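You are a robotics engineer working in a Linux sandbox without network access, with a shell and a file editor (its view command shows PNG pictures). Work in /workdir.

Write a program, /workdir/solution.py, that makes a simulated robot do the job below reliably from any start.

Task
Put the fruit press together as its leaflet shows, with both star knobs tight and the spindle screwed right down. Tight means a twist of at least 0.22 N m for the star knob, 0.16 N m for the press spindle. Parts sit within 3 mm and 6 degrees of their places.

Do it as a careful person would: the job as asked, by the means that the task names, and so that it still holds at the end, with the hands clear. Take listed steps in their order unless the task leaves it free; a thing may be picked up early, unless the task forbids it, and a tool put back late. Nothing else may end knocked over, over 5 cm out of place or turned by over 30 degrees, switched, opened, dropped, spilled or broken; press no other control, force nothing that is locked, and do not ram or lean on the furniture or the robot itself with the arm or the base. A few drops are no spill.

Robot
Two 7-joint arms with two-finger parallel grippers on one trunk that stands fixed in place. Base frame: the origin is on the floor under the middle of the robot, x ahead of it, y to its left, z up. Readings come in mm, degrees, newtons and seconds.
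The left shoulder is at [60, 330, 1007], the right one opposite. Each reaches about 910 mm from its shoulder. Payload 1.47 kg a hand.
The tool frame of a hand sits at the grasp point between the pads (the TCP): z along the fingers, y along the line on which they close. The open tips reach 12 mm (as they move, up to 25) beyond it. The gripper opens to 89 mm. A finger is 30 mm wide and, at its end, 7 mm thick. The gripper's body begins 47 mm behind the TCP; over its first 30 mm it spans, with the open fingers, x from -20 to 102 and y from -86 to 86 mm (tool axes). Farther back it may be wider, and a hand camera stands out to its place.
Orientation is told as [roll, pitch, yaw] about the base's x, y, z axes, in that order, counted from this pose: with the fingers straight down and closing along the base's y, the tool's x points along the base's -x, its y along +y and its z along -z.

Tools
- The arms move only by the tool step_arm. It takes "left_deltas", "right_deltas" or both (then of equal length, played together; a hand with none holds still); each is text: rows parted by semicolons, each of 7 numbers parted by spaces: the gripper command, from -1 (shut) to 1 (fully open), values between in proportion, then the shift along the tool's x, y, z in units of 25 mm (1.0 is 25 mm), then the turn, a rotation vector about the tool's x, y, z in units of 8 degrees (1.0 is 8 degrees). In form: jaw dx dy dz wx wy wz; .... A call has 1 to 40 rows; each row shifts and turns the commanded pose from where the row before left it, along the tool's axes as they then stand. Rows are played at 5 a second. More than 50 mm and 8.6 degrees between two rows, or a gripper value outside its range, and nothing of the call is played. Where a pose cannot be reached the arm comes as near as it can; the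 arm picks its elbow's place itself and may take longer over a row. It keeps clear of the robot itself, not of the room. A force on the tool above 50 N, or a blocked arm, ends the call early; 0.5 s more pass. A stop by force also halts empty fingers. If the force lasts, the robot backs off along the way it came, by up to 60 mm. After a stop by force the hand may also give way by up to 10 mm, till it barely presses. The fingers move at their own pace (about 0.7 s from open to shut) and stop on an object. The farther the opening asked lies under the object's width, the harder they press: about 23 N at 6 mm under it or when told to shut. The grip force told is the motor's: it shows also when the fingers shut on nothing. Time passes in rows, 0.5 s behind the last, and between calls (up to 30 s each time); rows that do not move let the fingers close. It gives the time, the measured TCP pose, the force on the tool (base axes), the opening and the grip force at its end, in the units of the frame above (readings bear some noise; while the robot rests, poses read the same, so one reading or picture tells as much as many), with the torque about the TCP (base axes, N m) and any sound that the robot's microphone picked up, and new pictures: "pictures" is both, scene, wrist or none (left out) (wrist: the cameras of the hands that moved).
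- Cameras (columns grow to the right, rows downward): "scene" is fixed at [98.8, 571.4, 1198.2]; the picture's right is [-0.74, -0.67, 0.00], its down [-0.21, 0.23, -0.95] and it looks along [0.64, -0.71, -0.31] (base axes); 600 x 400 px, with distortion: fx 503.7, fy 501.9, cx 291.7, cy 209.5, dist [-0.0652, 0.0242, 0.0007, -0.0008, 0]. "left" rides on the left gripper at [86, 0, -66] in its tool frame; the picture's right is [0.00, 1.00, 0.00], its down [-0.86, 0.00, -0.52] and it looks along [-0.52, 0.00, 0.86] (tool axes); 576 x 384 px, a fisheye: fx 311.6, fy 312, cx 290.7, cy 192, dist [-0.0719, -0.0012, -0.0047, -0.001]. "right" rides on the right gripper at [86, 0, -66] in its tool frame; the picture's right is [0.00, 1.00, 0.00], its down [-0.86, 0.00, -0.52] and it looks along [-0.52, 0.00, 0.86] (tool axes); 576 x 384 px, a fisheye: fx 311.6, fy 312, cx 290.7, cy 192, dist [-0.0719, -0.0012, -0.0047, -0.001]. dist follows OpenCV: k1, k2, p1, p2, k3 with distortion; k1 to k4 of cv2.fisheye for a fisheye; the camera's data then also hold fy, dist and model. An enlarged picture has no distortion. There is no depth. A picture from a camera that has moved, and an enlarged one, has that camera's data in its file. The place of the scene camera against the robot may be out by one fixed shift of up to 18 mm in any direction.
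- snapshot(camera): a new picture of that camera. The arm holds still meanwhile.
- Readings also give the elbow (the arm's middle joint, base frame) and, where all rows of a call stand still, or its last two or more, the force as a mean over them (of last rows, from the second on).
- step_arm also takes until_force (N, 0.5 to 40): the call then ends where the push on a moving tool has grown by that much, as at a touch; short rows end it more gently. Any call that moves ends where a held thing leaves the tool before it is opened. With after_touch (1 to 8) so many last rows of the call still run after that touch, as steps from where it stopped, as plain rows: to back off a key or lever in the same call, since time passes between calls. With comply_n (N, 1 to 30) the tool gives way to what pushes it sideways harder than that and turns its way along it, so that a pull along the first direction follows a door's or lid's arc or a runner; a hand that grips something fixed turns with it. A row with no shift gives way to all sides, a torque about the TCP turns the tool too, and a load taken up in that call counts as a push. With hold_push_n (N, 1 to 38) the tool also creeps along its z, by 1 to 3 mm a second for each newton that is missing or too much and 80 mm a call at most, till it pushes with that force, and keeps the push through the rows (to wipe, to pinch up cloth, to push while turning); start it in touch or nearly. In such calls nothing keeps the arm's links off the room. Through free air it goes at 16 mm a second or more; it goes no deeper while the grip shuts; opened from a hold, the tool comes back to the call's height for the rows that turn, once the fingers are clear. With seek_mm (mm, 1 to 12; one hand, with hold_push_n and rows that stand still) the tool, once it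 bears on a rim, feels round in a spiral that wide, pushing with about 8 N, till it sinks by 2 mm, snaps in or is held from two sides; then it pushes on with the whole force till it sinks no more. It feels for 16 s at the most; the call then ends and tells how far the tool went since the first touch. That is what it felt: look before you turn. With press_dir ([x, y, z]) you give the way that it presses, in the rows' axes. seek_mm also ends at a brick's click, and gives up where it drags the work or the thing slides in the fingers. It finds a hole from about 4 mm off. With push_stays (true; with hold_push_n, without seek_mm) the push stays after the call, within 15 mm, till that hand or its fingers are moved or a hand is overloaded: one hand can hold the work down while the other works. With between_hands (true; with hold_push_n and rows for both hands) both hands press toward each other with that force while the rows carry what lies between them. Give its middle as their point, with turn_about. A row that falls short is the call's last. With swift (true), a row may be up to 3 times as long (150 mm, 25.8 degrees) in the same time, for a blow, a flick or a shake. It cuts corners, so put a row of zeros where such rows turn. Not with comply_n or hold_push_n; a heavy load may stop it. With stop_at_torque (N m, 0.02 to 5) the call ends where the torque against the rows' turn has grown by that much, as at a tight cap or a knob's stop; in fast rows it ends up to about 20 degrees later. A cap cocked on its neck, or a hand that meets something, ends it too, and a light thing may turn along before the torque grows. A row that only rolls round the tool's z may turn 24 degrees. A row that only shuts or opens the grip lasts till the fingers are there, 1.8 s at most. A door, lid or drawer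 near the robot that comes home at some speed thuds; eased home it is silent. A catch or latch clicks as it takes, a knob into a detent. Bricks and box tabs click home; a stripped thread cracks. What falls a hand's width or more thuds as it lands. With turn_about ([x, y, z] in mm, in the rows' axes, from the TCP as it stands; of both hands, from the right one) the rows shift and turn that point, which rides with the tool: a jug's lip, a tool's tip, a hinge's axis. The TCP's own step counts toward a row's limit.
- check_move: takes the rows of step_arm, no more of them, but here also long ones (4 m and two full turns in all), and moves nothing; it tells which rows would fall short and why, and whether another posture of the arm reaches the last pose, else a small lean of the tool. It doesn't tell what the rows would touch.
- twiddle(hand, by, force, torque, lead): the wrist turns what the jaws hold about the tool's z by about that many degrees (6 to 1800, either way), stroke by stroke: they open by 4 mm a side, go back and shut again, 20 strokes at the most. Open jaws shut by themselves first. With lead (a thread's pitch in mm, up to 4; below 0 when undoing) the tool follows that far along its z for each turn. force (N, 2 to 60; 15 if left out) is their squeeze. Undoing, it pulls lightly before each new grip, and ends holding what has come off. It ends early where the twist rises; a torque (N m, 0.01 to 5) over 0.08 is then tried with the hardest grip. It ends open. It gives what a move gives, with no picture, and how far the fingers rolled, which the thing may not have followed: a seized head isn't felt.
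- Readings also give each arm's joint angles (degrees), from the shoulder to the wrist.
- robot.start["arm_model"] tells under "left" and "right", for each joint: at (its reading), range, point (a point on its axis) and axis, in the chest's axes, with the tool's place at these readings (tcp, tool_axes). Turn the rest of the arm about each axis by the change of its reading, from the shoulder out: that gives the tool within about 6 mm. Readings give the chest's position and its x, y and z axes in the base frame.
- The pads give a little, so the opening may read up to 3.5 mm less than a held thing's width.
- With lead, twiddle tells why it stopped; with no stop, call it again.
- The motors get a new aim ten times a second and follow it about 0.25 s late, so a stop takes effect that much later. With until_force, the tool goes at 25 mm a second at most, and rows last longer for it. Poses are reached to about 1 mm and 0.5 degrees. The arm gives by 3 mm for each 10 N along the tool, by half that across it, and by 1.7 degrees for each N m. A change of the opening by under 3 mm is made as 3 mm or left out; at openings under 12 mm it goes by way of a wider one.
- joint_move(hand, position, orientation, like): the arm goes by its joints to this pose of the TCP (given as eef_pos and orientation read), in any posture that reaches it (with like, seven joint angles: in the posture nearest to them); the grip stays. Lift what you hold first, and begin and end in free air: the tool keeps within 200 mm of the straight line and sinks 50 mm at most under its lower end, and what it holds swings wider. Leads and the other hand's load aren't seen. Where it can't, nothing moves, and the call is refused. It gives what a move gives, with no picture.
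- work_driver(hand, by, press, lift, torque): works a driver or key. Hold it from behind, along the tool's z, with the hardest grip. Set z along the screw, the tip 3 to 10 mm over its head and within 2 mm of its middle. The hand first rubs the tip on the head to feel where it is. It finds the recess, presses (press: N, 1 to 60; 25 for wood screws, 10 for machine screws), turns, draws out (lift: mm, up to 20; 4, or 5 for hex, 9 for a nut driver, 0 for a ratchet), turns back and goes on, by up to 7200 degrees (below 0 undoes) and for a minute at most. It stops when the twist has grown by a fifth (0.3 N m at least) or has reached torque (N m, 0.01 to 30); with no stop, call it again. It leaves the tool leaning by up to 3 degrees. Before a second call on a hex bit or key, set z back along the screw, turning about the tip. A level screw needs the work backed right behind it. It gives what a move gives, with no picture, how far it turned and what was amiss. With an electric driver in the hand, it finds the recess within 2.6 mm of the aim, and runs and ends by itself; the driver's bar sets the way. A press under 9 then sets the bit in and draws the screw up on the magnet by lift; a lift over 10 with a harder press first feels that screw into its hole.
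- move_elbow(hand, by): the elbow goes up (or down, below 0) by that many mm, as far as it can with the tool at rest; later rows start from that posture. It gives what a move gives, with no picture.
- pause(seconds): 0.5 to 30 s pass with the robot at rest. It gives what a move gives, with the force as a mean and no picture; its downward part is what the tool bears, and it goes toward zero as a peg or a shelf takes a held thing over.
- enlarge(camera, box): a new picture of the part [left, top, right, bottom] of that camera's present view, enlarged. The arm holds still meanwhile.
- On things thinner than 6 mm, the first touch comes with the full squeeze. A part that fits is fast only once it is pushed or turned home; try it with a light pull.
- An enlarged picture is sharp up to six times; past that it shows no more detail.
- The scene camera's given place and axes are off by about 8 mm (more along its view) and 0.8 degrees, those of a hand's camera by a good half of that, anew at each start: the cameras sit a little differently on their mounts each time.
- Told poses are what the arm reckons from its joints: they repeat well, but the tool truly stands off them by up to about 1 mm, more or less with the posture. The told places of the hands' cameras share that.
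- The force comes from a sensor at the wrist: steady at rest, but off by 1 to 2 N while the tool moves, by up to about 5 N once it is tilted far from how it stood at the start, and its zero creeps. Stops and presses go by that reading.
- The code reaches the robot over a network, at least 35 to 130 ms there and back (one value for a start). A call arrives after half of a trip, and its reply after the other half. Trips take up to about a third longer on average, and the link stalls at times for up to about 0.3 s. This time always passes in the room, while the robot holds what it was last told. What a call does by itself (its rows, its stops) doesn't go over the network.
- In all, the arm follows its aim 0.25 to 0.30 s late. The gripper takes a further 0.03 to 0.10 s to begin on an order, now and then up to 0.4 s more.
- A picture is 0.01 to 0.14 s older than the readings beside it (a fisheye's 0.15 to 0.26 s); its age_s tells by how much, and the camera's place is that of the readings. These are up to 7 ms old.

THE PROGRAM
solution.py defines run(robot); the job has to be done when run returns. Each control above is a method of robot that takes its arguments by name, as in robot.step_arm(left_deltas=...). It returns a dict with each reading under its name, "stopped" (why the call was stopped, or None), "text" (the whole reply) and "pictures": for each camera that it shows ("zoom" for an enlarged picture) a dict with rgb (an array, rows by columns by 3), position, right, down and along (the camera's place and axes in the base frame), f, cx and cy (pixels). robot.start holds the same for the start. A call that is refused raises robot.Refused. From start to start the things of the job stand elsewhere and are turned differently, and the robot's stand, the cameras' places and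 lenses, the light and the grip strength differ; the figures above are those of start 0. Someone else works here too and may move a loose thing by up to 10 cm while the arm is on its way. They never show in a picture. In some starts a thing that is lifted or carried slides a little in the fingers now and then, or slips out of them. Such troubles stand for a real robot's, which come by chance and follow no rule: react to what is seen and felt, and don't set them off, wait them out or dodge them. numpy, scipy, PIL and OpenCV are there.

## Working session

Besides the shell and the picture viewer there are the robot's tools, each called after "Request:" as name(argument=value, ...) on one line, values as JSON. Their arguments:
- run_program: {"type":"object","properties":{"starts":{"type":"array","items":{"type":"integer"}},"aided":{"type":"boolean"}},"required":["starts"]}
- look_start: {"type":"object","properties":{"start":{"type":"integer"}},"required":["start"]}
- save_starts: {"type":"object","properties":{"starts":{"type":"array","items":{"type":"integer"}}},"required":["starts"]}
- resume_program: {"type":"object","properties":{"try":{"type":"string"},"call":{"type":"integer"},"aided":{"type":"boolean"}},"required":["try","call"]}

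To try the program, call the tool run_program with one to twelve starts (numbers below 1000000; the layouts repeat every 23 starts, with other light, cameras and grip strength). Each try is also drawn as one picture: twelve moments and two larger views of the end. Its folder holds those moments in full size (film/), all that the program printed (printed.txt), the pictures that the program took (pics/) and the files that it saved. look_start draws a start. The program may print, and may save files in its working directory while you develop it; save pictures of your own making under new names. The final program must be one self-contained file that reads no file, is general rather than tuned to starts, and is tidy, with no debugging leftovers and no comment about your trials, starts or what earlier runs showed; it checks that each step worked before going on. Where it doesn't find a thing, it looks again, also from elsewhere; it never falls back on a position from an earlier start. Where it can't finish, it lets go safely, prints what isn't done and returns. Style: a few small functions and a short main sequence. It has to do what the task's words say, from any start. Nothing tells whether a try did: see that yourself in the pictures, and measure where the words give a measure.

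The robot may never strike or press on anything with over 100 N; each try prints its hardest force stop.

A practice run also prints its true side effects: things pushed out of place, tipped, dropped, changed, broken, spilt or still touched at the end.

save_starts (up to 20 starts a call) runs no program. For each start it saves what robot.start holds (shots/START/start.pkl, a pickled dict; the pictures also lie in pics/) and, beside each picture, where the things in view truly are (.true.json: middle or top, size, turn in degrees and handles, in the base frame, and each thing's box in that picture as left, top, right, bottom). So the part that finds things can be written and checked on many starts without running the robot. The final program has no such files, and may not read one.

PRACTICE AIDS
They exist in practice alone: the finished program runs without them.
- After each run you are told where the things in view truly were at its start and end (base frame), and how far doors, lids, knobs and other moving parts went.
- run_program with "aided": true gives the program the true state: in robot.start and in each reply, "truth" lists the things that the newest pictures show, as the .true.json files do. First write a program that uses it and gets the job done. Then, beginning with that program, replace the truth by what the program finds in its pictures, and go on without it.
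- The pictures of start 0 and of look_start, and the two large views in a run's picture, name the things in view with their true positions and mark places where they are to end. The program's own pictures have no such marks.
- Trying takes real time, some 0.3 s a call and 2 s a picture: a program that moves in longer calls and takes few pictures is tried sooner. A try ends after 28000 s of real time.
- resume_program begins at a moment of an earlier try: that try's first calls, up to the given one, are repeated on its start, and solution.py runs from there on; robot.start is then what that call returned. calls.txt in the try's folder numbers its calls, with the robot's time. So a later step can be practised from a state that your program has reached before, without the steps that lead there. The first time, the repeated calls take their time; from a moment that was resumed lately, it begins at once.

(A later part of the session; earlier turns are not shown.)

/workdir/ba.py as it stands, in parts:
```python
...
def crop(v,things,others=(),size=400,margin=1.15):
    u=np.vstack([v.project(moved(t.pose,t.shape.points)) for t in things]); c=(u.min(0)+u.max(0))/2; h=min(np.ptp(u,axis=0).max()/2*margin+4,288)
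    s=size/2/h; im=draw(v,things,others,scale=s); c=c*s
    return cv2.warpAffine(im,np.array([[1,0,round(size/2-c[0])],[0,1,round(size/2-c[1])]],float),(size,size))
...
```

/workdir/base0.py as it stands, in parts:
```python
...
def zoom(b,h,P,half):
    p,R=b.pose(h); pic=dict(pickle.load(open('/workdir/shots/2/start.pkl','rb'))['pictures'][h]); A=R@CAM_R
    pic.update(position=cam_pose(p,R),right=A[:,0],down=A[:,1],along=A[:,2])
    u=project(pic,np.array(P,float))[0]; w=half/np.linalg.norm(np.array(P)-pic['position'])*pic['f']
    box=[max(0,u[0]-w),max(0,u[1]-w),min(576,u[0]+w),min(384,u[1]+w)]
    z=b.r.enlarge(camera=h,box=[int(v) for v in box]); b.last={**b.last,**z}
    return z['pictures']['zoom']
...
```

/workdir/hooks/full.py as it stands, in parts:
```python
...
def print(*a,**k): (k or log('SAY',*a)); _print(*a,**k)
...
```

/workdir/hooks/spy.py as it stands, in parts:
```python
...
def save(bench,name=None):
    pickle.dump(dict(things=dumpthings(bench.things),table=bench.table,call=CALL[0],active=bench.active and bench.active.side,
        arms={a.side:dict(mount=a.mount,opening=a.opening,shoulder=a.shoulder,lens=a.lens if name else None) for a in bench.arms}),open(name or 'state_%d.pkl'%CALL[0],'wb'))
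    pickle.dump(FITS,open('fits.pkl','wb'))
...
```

View /workdir/tmp/ends034.png

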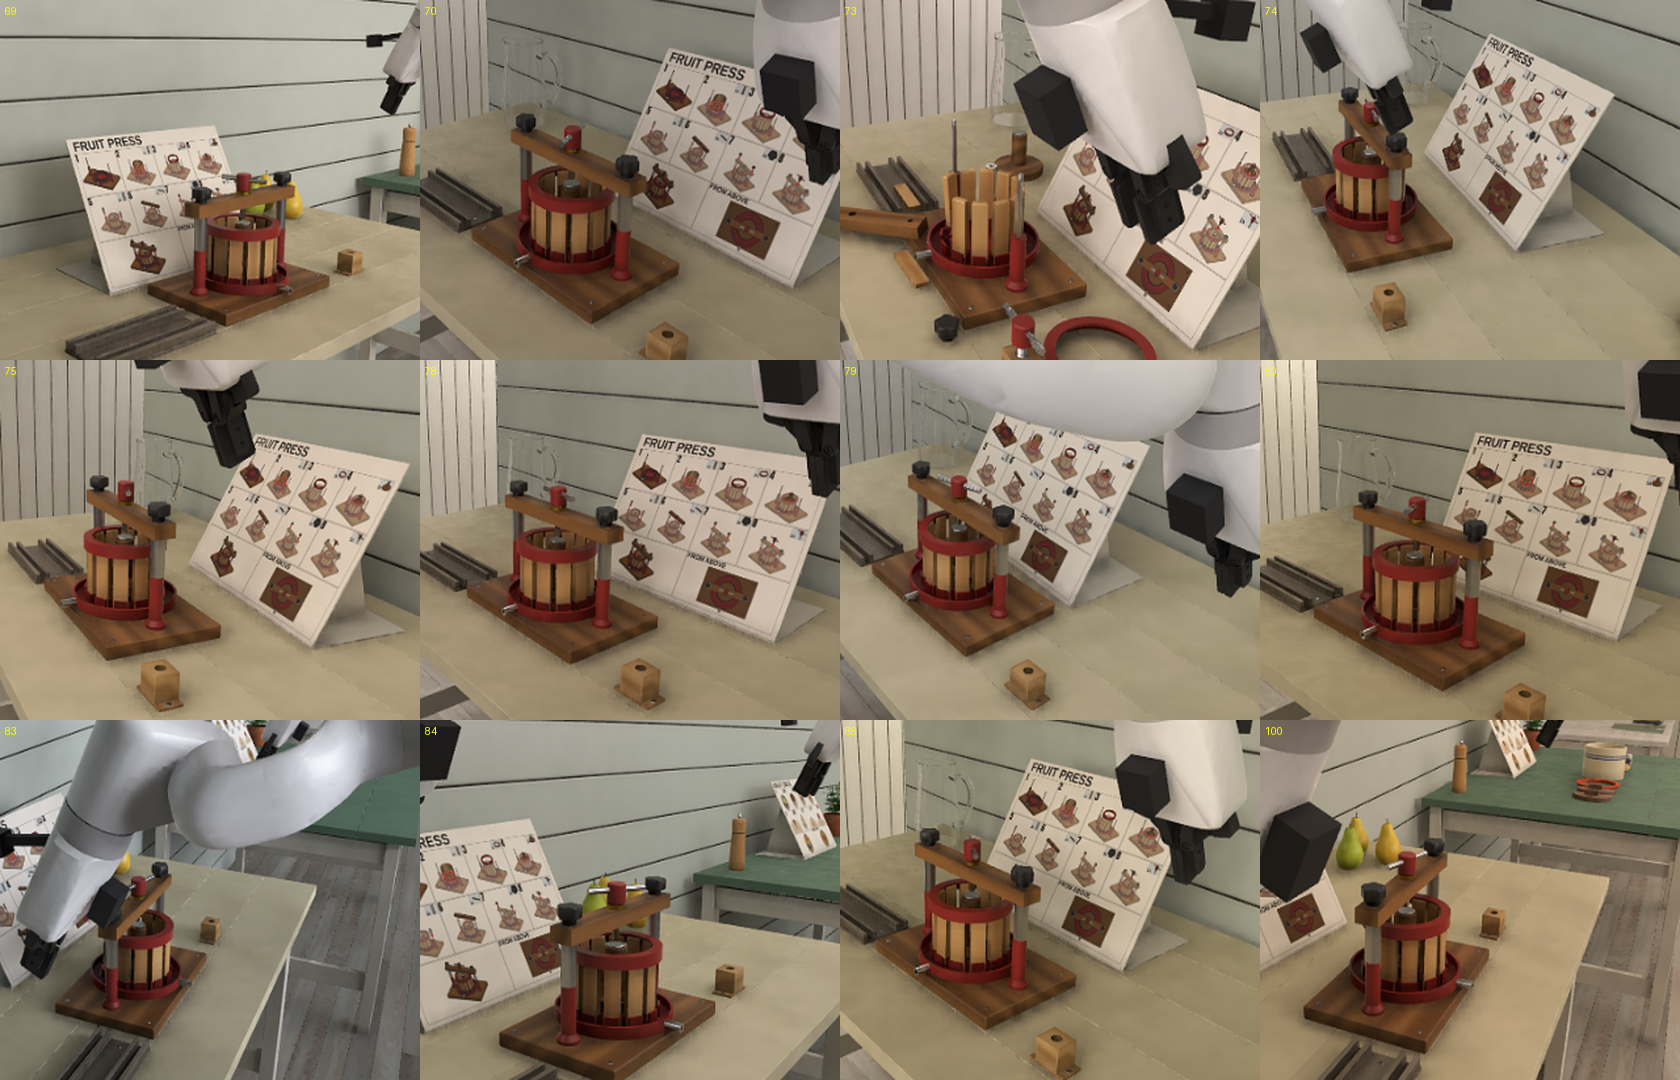

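View /workdir/runs/034_start73/film.png

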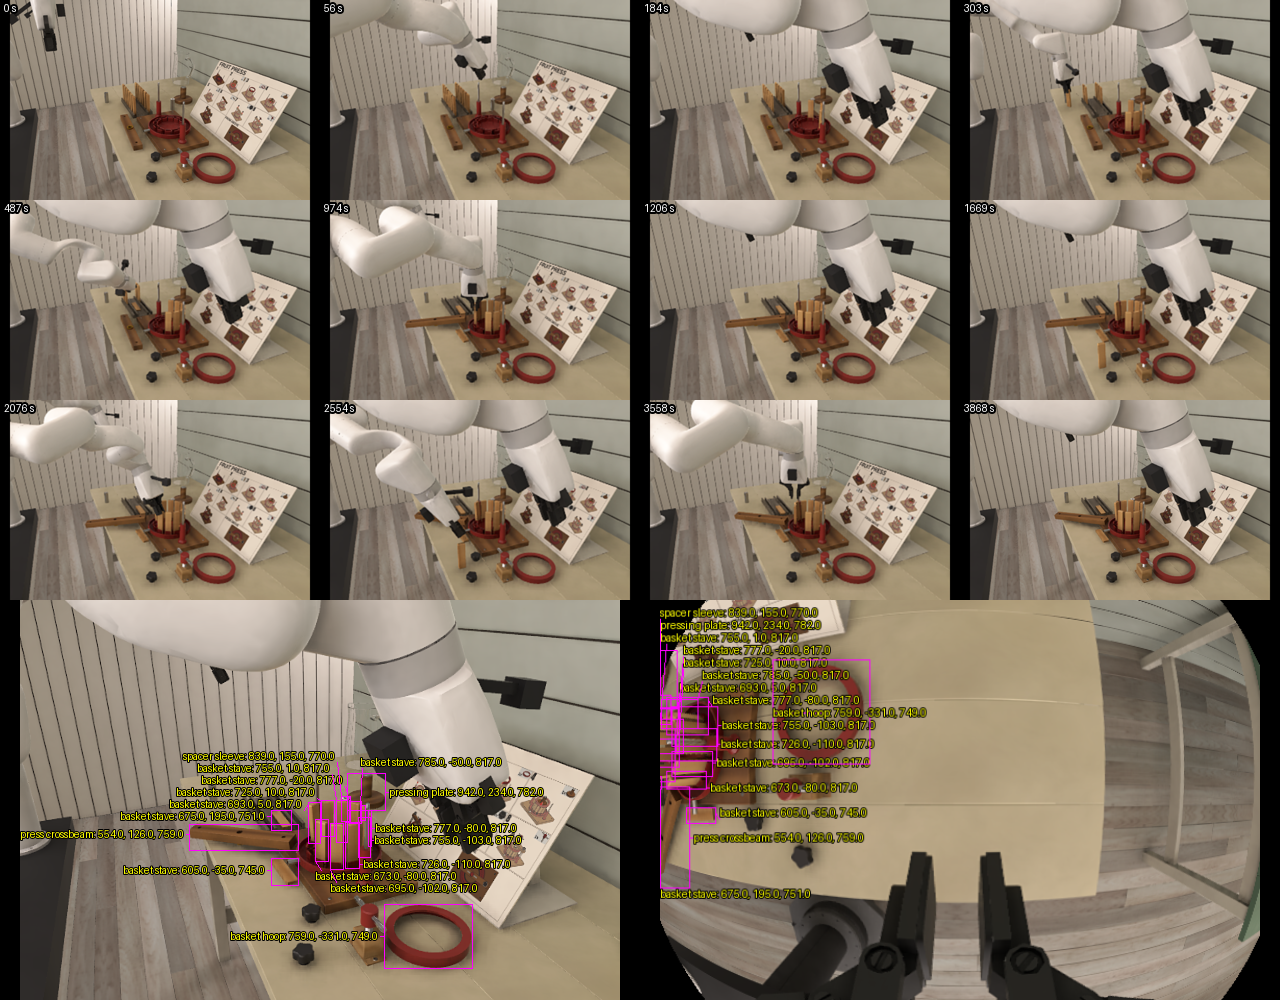

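```bash
cd /workdir && python - <<'EOF'
from PIL import Image
import glob
fs=sorted(glob.glob('runs/034_start83/film/*'))[-3:]
W=Image.new('RGB',(1280,800))
for i,f in enumerate(fs[:2]): W.paste(Image.open(f).convert('RGB'),(i*640,0))
W.paste(Image.open('runs/034_start83/film.png').convert('RGB').crop((0,600,1280,1000)),(0,400)); W.save('tmp/f83.png')
EOF
ls runs/034_start73/pics | wc -l; ls runs/034_start73/pics | tail -4; head -3 runs/034_start73/calls.txt | cut -c1-200; awk '{print $0}' runs/034_start73/calls.txt | cut -c1-60 | sed -n '1380,1440p' | tr '\n' '|' | cut -c1-3000; grep -n "^def search" -A26 src/5_find.py | head -70
```

```text
768
996_zoom.json
996_zoom.png
998_zoom.json
998_zoom.png
1 2.8 s joint_move
2 6.8 s joint_move
3 8.2 s step_arm
1380 3367.5 s step_arm|1381 3368.5 s step_arm|1382 3370.1 s step_arm|1383 3375.5 s step_arm|1384 3375.6 s enlarge|1385 3376.7 s step_arm|1386 3379.2 s step_arm|1387 3380.7 s step_arm|1388 3381.7 s step_arm|1389 3383.5 s step_arm|1390 3383.6 s enlarge|1391 3406.9 s step_arm|1392 3407.0 s enlarge|1393 3408.5 s step_arm|1394 3410.9 s step_arm|1395 3411.9 s step_arm|1396 3413.8 s step_arm|1397 3419.1 s step_arm|1398 3419.2 s enlarge|1399 3419.4 s enlarge|1400 3420.6 s step_arm|1401 3424.6 s step_arm|1402 3427.4 s step_arm|1403 3428.8 s step_arm|1404 3430.6 s step_arm|1405 3430.7 s enlarge|1406 3455.3 s step_arm|1407 3456.2 s joint_move|1408 3460.4 s step_arm|1409 3460.5 s enlarge|1410 3462.0 s step_arm|1411 3464.4 s step_arm|1412 3465.7 s step_arm|1413 3467.3 s step_arm|1414 3472.2 s step_arm|1415 3472.3 s enlarge|1416 3473.4 s step_arm|1417 3475.9 s step_arm|1418 3477.3 s step_arm|1419 3478.3 s step_arm|1420 3480.1 s step_arm|1421 3480.2 s enlarge|1422 3506.6 s step_arm|1423 3508.7 s joint_move|1424 3511.7 s step_arm|1425 3511.8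 s enlarge|1426 3513.2 s step_arm|1427 3515.6 s step_arm|1428 3516.6 s step_arm|1429 3518.2 s step_arm|1430 3522.7 s step_arm|1431 3522.8 s enlarge|1432 3523.1 s enlarge|1433 3524.3 s step_arm|1434 3528.3 s step_arm|1435 3531.1 s step_arm|1436 3532.5 s step_arm|1437 3534.3 s step_arm|1438 3534.4 s enlarge|1439 3558.0 s step_arm|1440 3558.1 s enlarge|
170:def search(bench, shape, near):
171-    """Looks for a thing that has gone astray, first near a point and where the table has changed; true if it is found."""
172-    gone = [part for part in bench.first_parts if all(norm(part.middle - thing.middle) > 6 for thing in bench.things)]
173-    for offset in (0, 50):
174-        views, tried, best = survey(bench, offset), [], (0.64, None)
175-        for view, earlier in zip(views, [] if offset else bench.first_views):
176-            view.compare(earlier, gone, bench.table)
177-        for area in np.clip([near[:2] - 190, near[:2] + 190], *TABLE), TABLE:
178-            limit = len(tried) + 3
179-            for likeness, placing, rest in guesses(bench, views, shape, area, 20) if not best[1] else []:
180-                point = moved(placing @ rest, shape.middle)
181-                if likeness > 0.5 and best[0] < 0.7 and len(tried) < limit and all(norm(point[:2] - other[:2]) > 35 for other in tried):
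182-                    tried.append(point)
183-                    best = max(best, examine(bench, shape, point), key=lambda finding: finding[0])
184-        if thing := best[1]:
185-            thing.astray = True
186-            bench.things.append(thing)
187-            return True
188-    return False
189-
190-
191:def search_at(bench, shape, pose):
192-    """Looks closely whether a thing that shows nowhere else sits about this pose, even askew; true if it does."""
193-    thing = Thing(shape, pose)
194-    views = look_round(bench, bench.nearest_arm(thing.middle), thing.middle, shape.radius + 40, 220 + shape.radius, STEEP_SIDES)
195-    match = fit(views, thing, (*ASKEW, yaw_span(thing, 36)), bench.things)
196-    if match.score > 0.55:
197-        thing.pose, thing.astray = match.pose, True
198-        bench.things.append(thing)
199-    return thing.astray
```

View /workdir/tmp/f83.png

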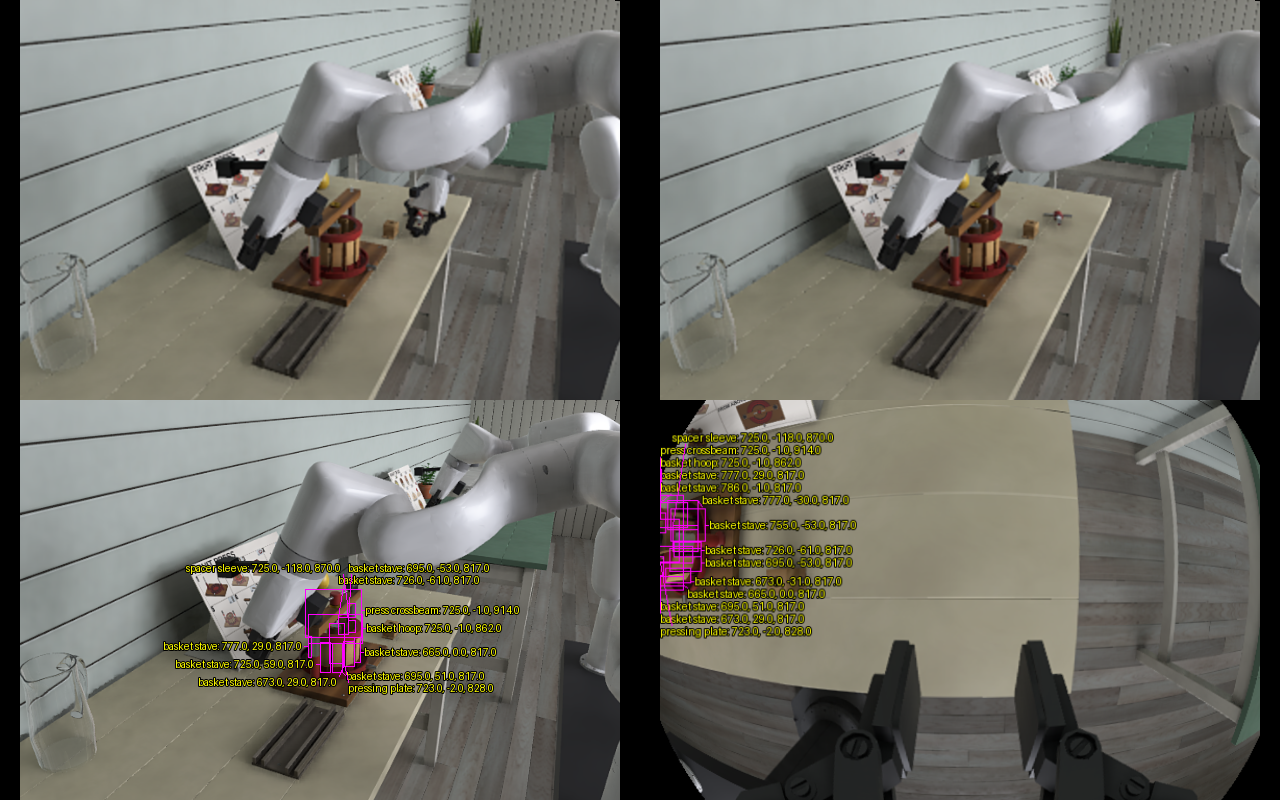

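```bash
cd /workdir && python - <<'EOF'
from PIL import Image, ImageDraw
import glob,os,re
def pics(r): return sorted(glob.glob(f'runs/{r}/pics/*zoom.png'),key=lambda f:int(os.path.basename(f).split('_')[0]))
a=pics('034_start83')[-4:]; b=pics('034_start73'); b=b[-8:]
W=Image.new('RGB',(4*400,3*330))
for i,f in enumerate(a+b):
    im=Image.open(f).convert('RGB'); im.thumbnail((400,330)); ImageDraw.Draw(im).text((4,4),f.split('/')[1][4:]+' '+os.path.basename(f),fill='yellow'); W.paste(im,(i%4*400,i//4*330))
W.save('tmp/f.png')
EOF
```

```text
(no output)
```

View /workdir/tmp/f.png

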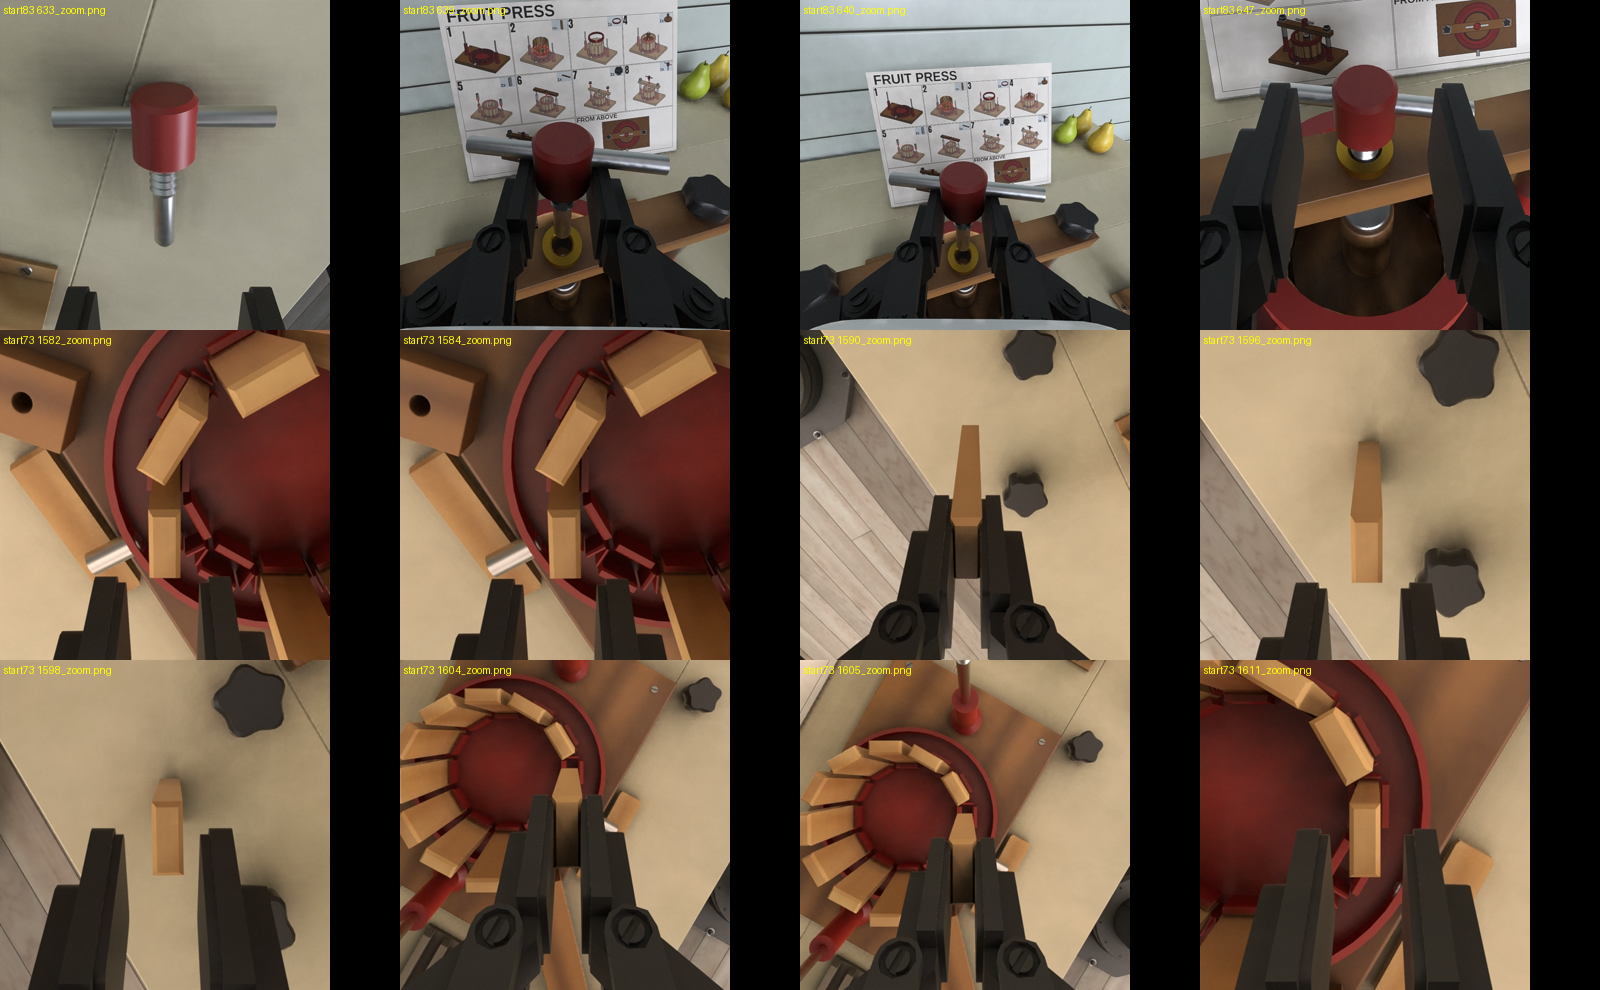

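```bash
cd /workdir && python - <<'EOF'
from PIL import Image, ImageDraw
import glob,os
calls=[l.split() for l in open('runs/034_start73/calls.txt')]
enl=[(int(c[0]),float(c[1])) for c in calls if c[3] in('enlarge',)]
fs=sorted(glob.glob('runs/034_start73/pics/*zoom.png'),key=lambda f:int(os.path.basename(f).split('_')[0]))
print(len(enl),len(fs))
sel=[(t,f) for (n,t),f in zip(enl,fs) if 470<t<980]
print(len(sel)); sel=sel[::max(1,len(sel)//35+ (len(sel)%35>0))][:35]
W=Image.new('RGB',(7*240,5*200))
for i,(t,f) in enumerate(sel):
    im=Image.open(f).convert('RGB'); im.thumbnail((240,200)); ImageDraw.Draw(im).text((4,4),'%.0f s'%t,fill='yellow'); W.paste(im,(i%7*240,i//7*200))
W.save('tmp/f.png')
EOF
cmp solution.py runs/034_start100/solution.py && echo same-as-tested
```

```text
381 381
51
same-as-tested
```

View /workdir/tmp/f.png

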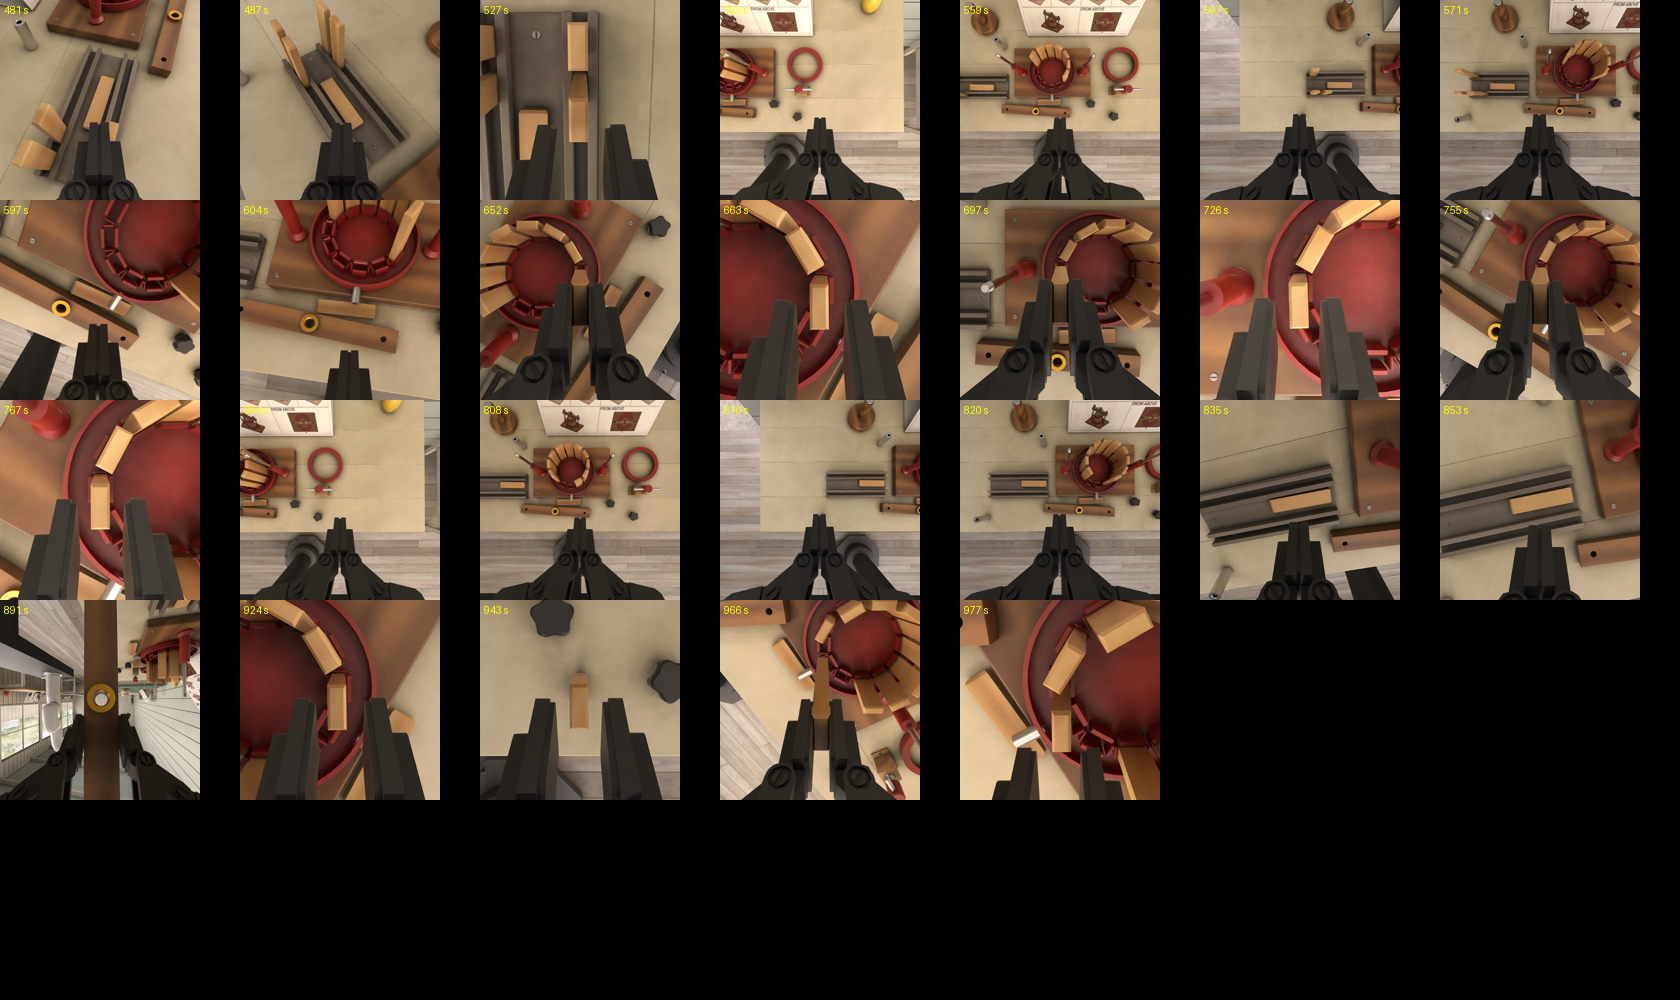

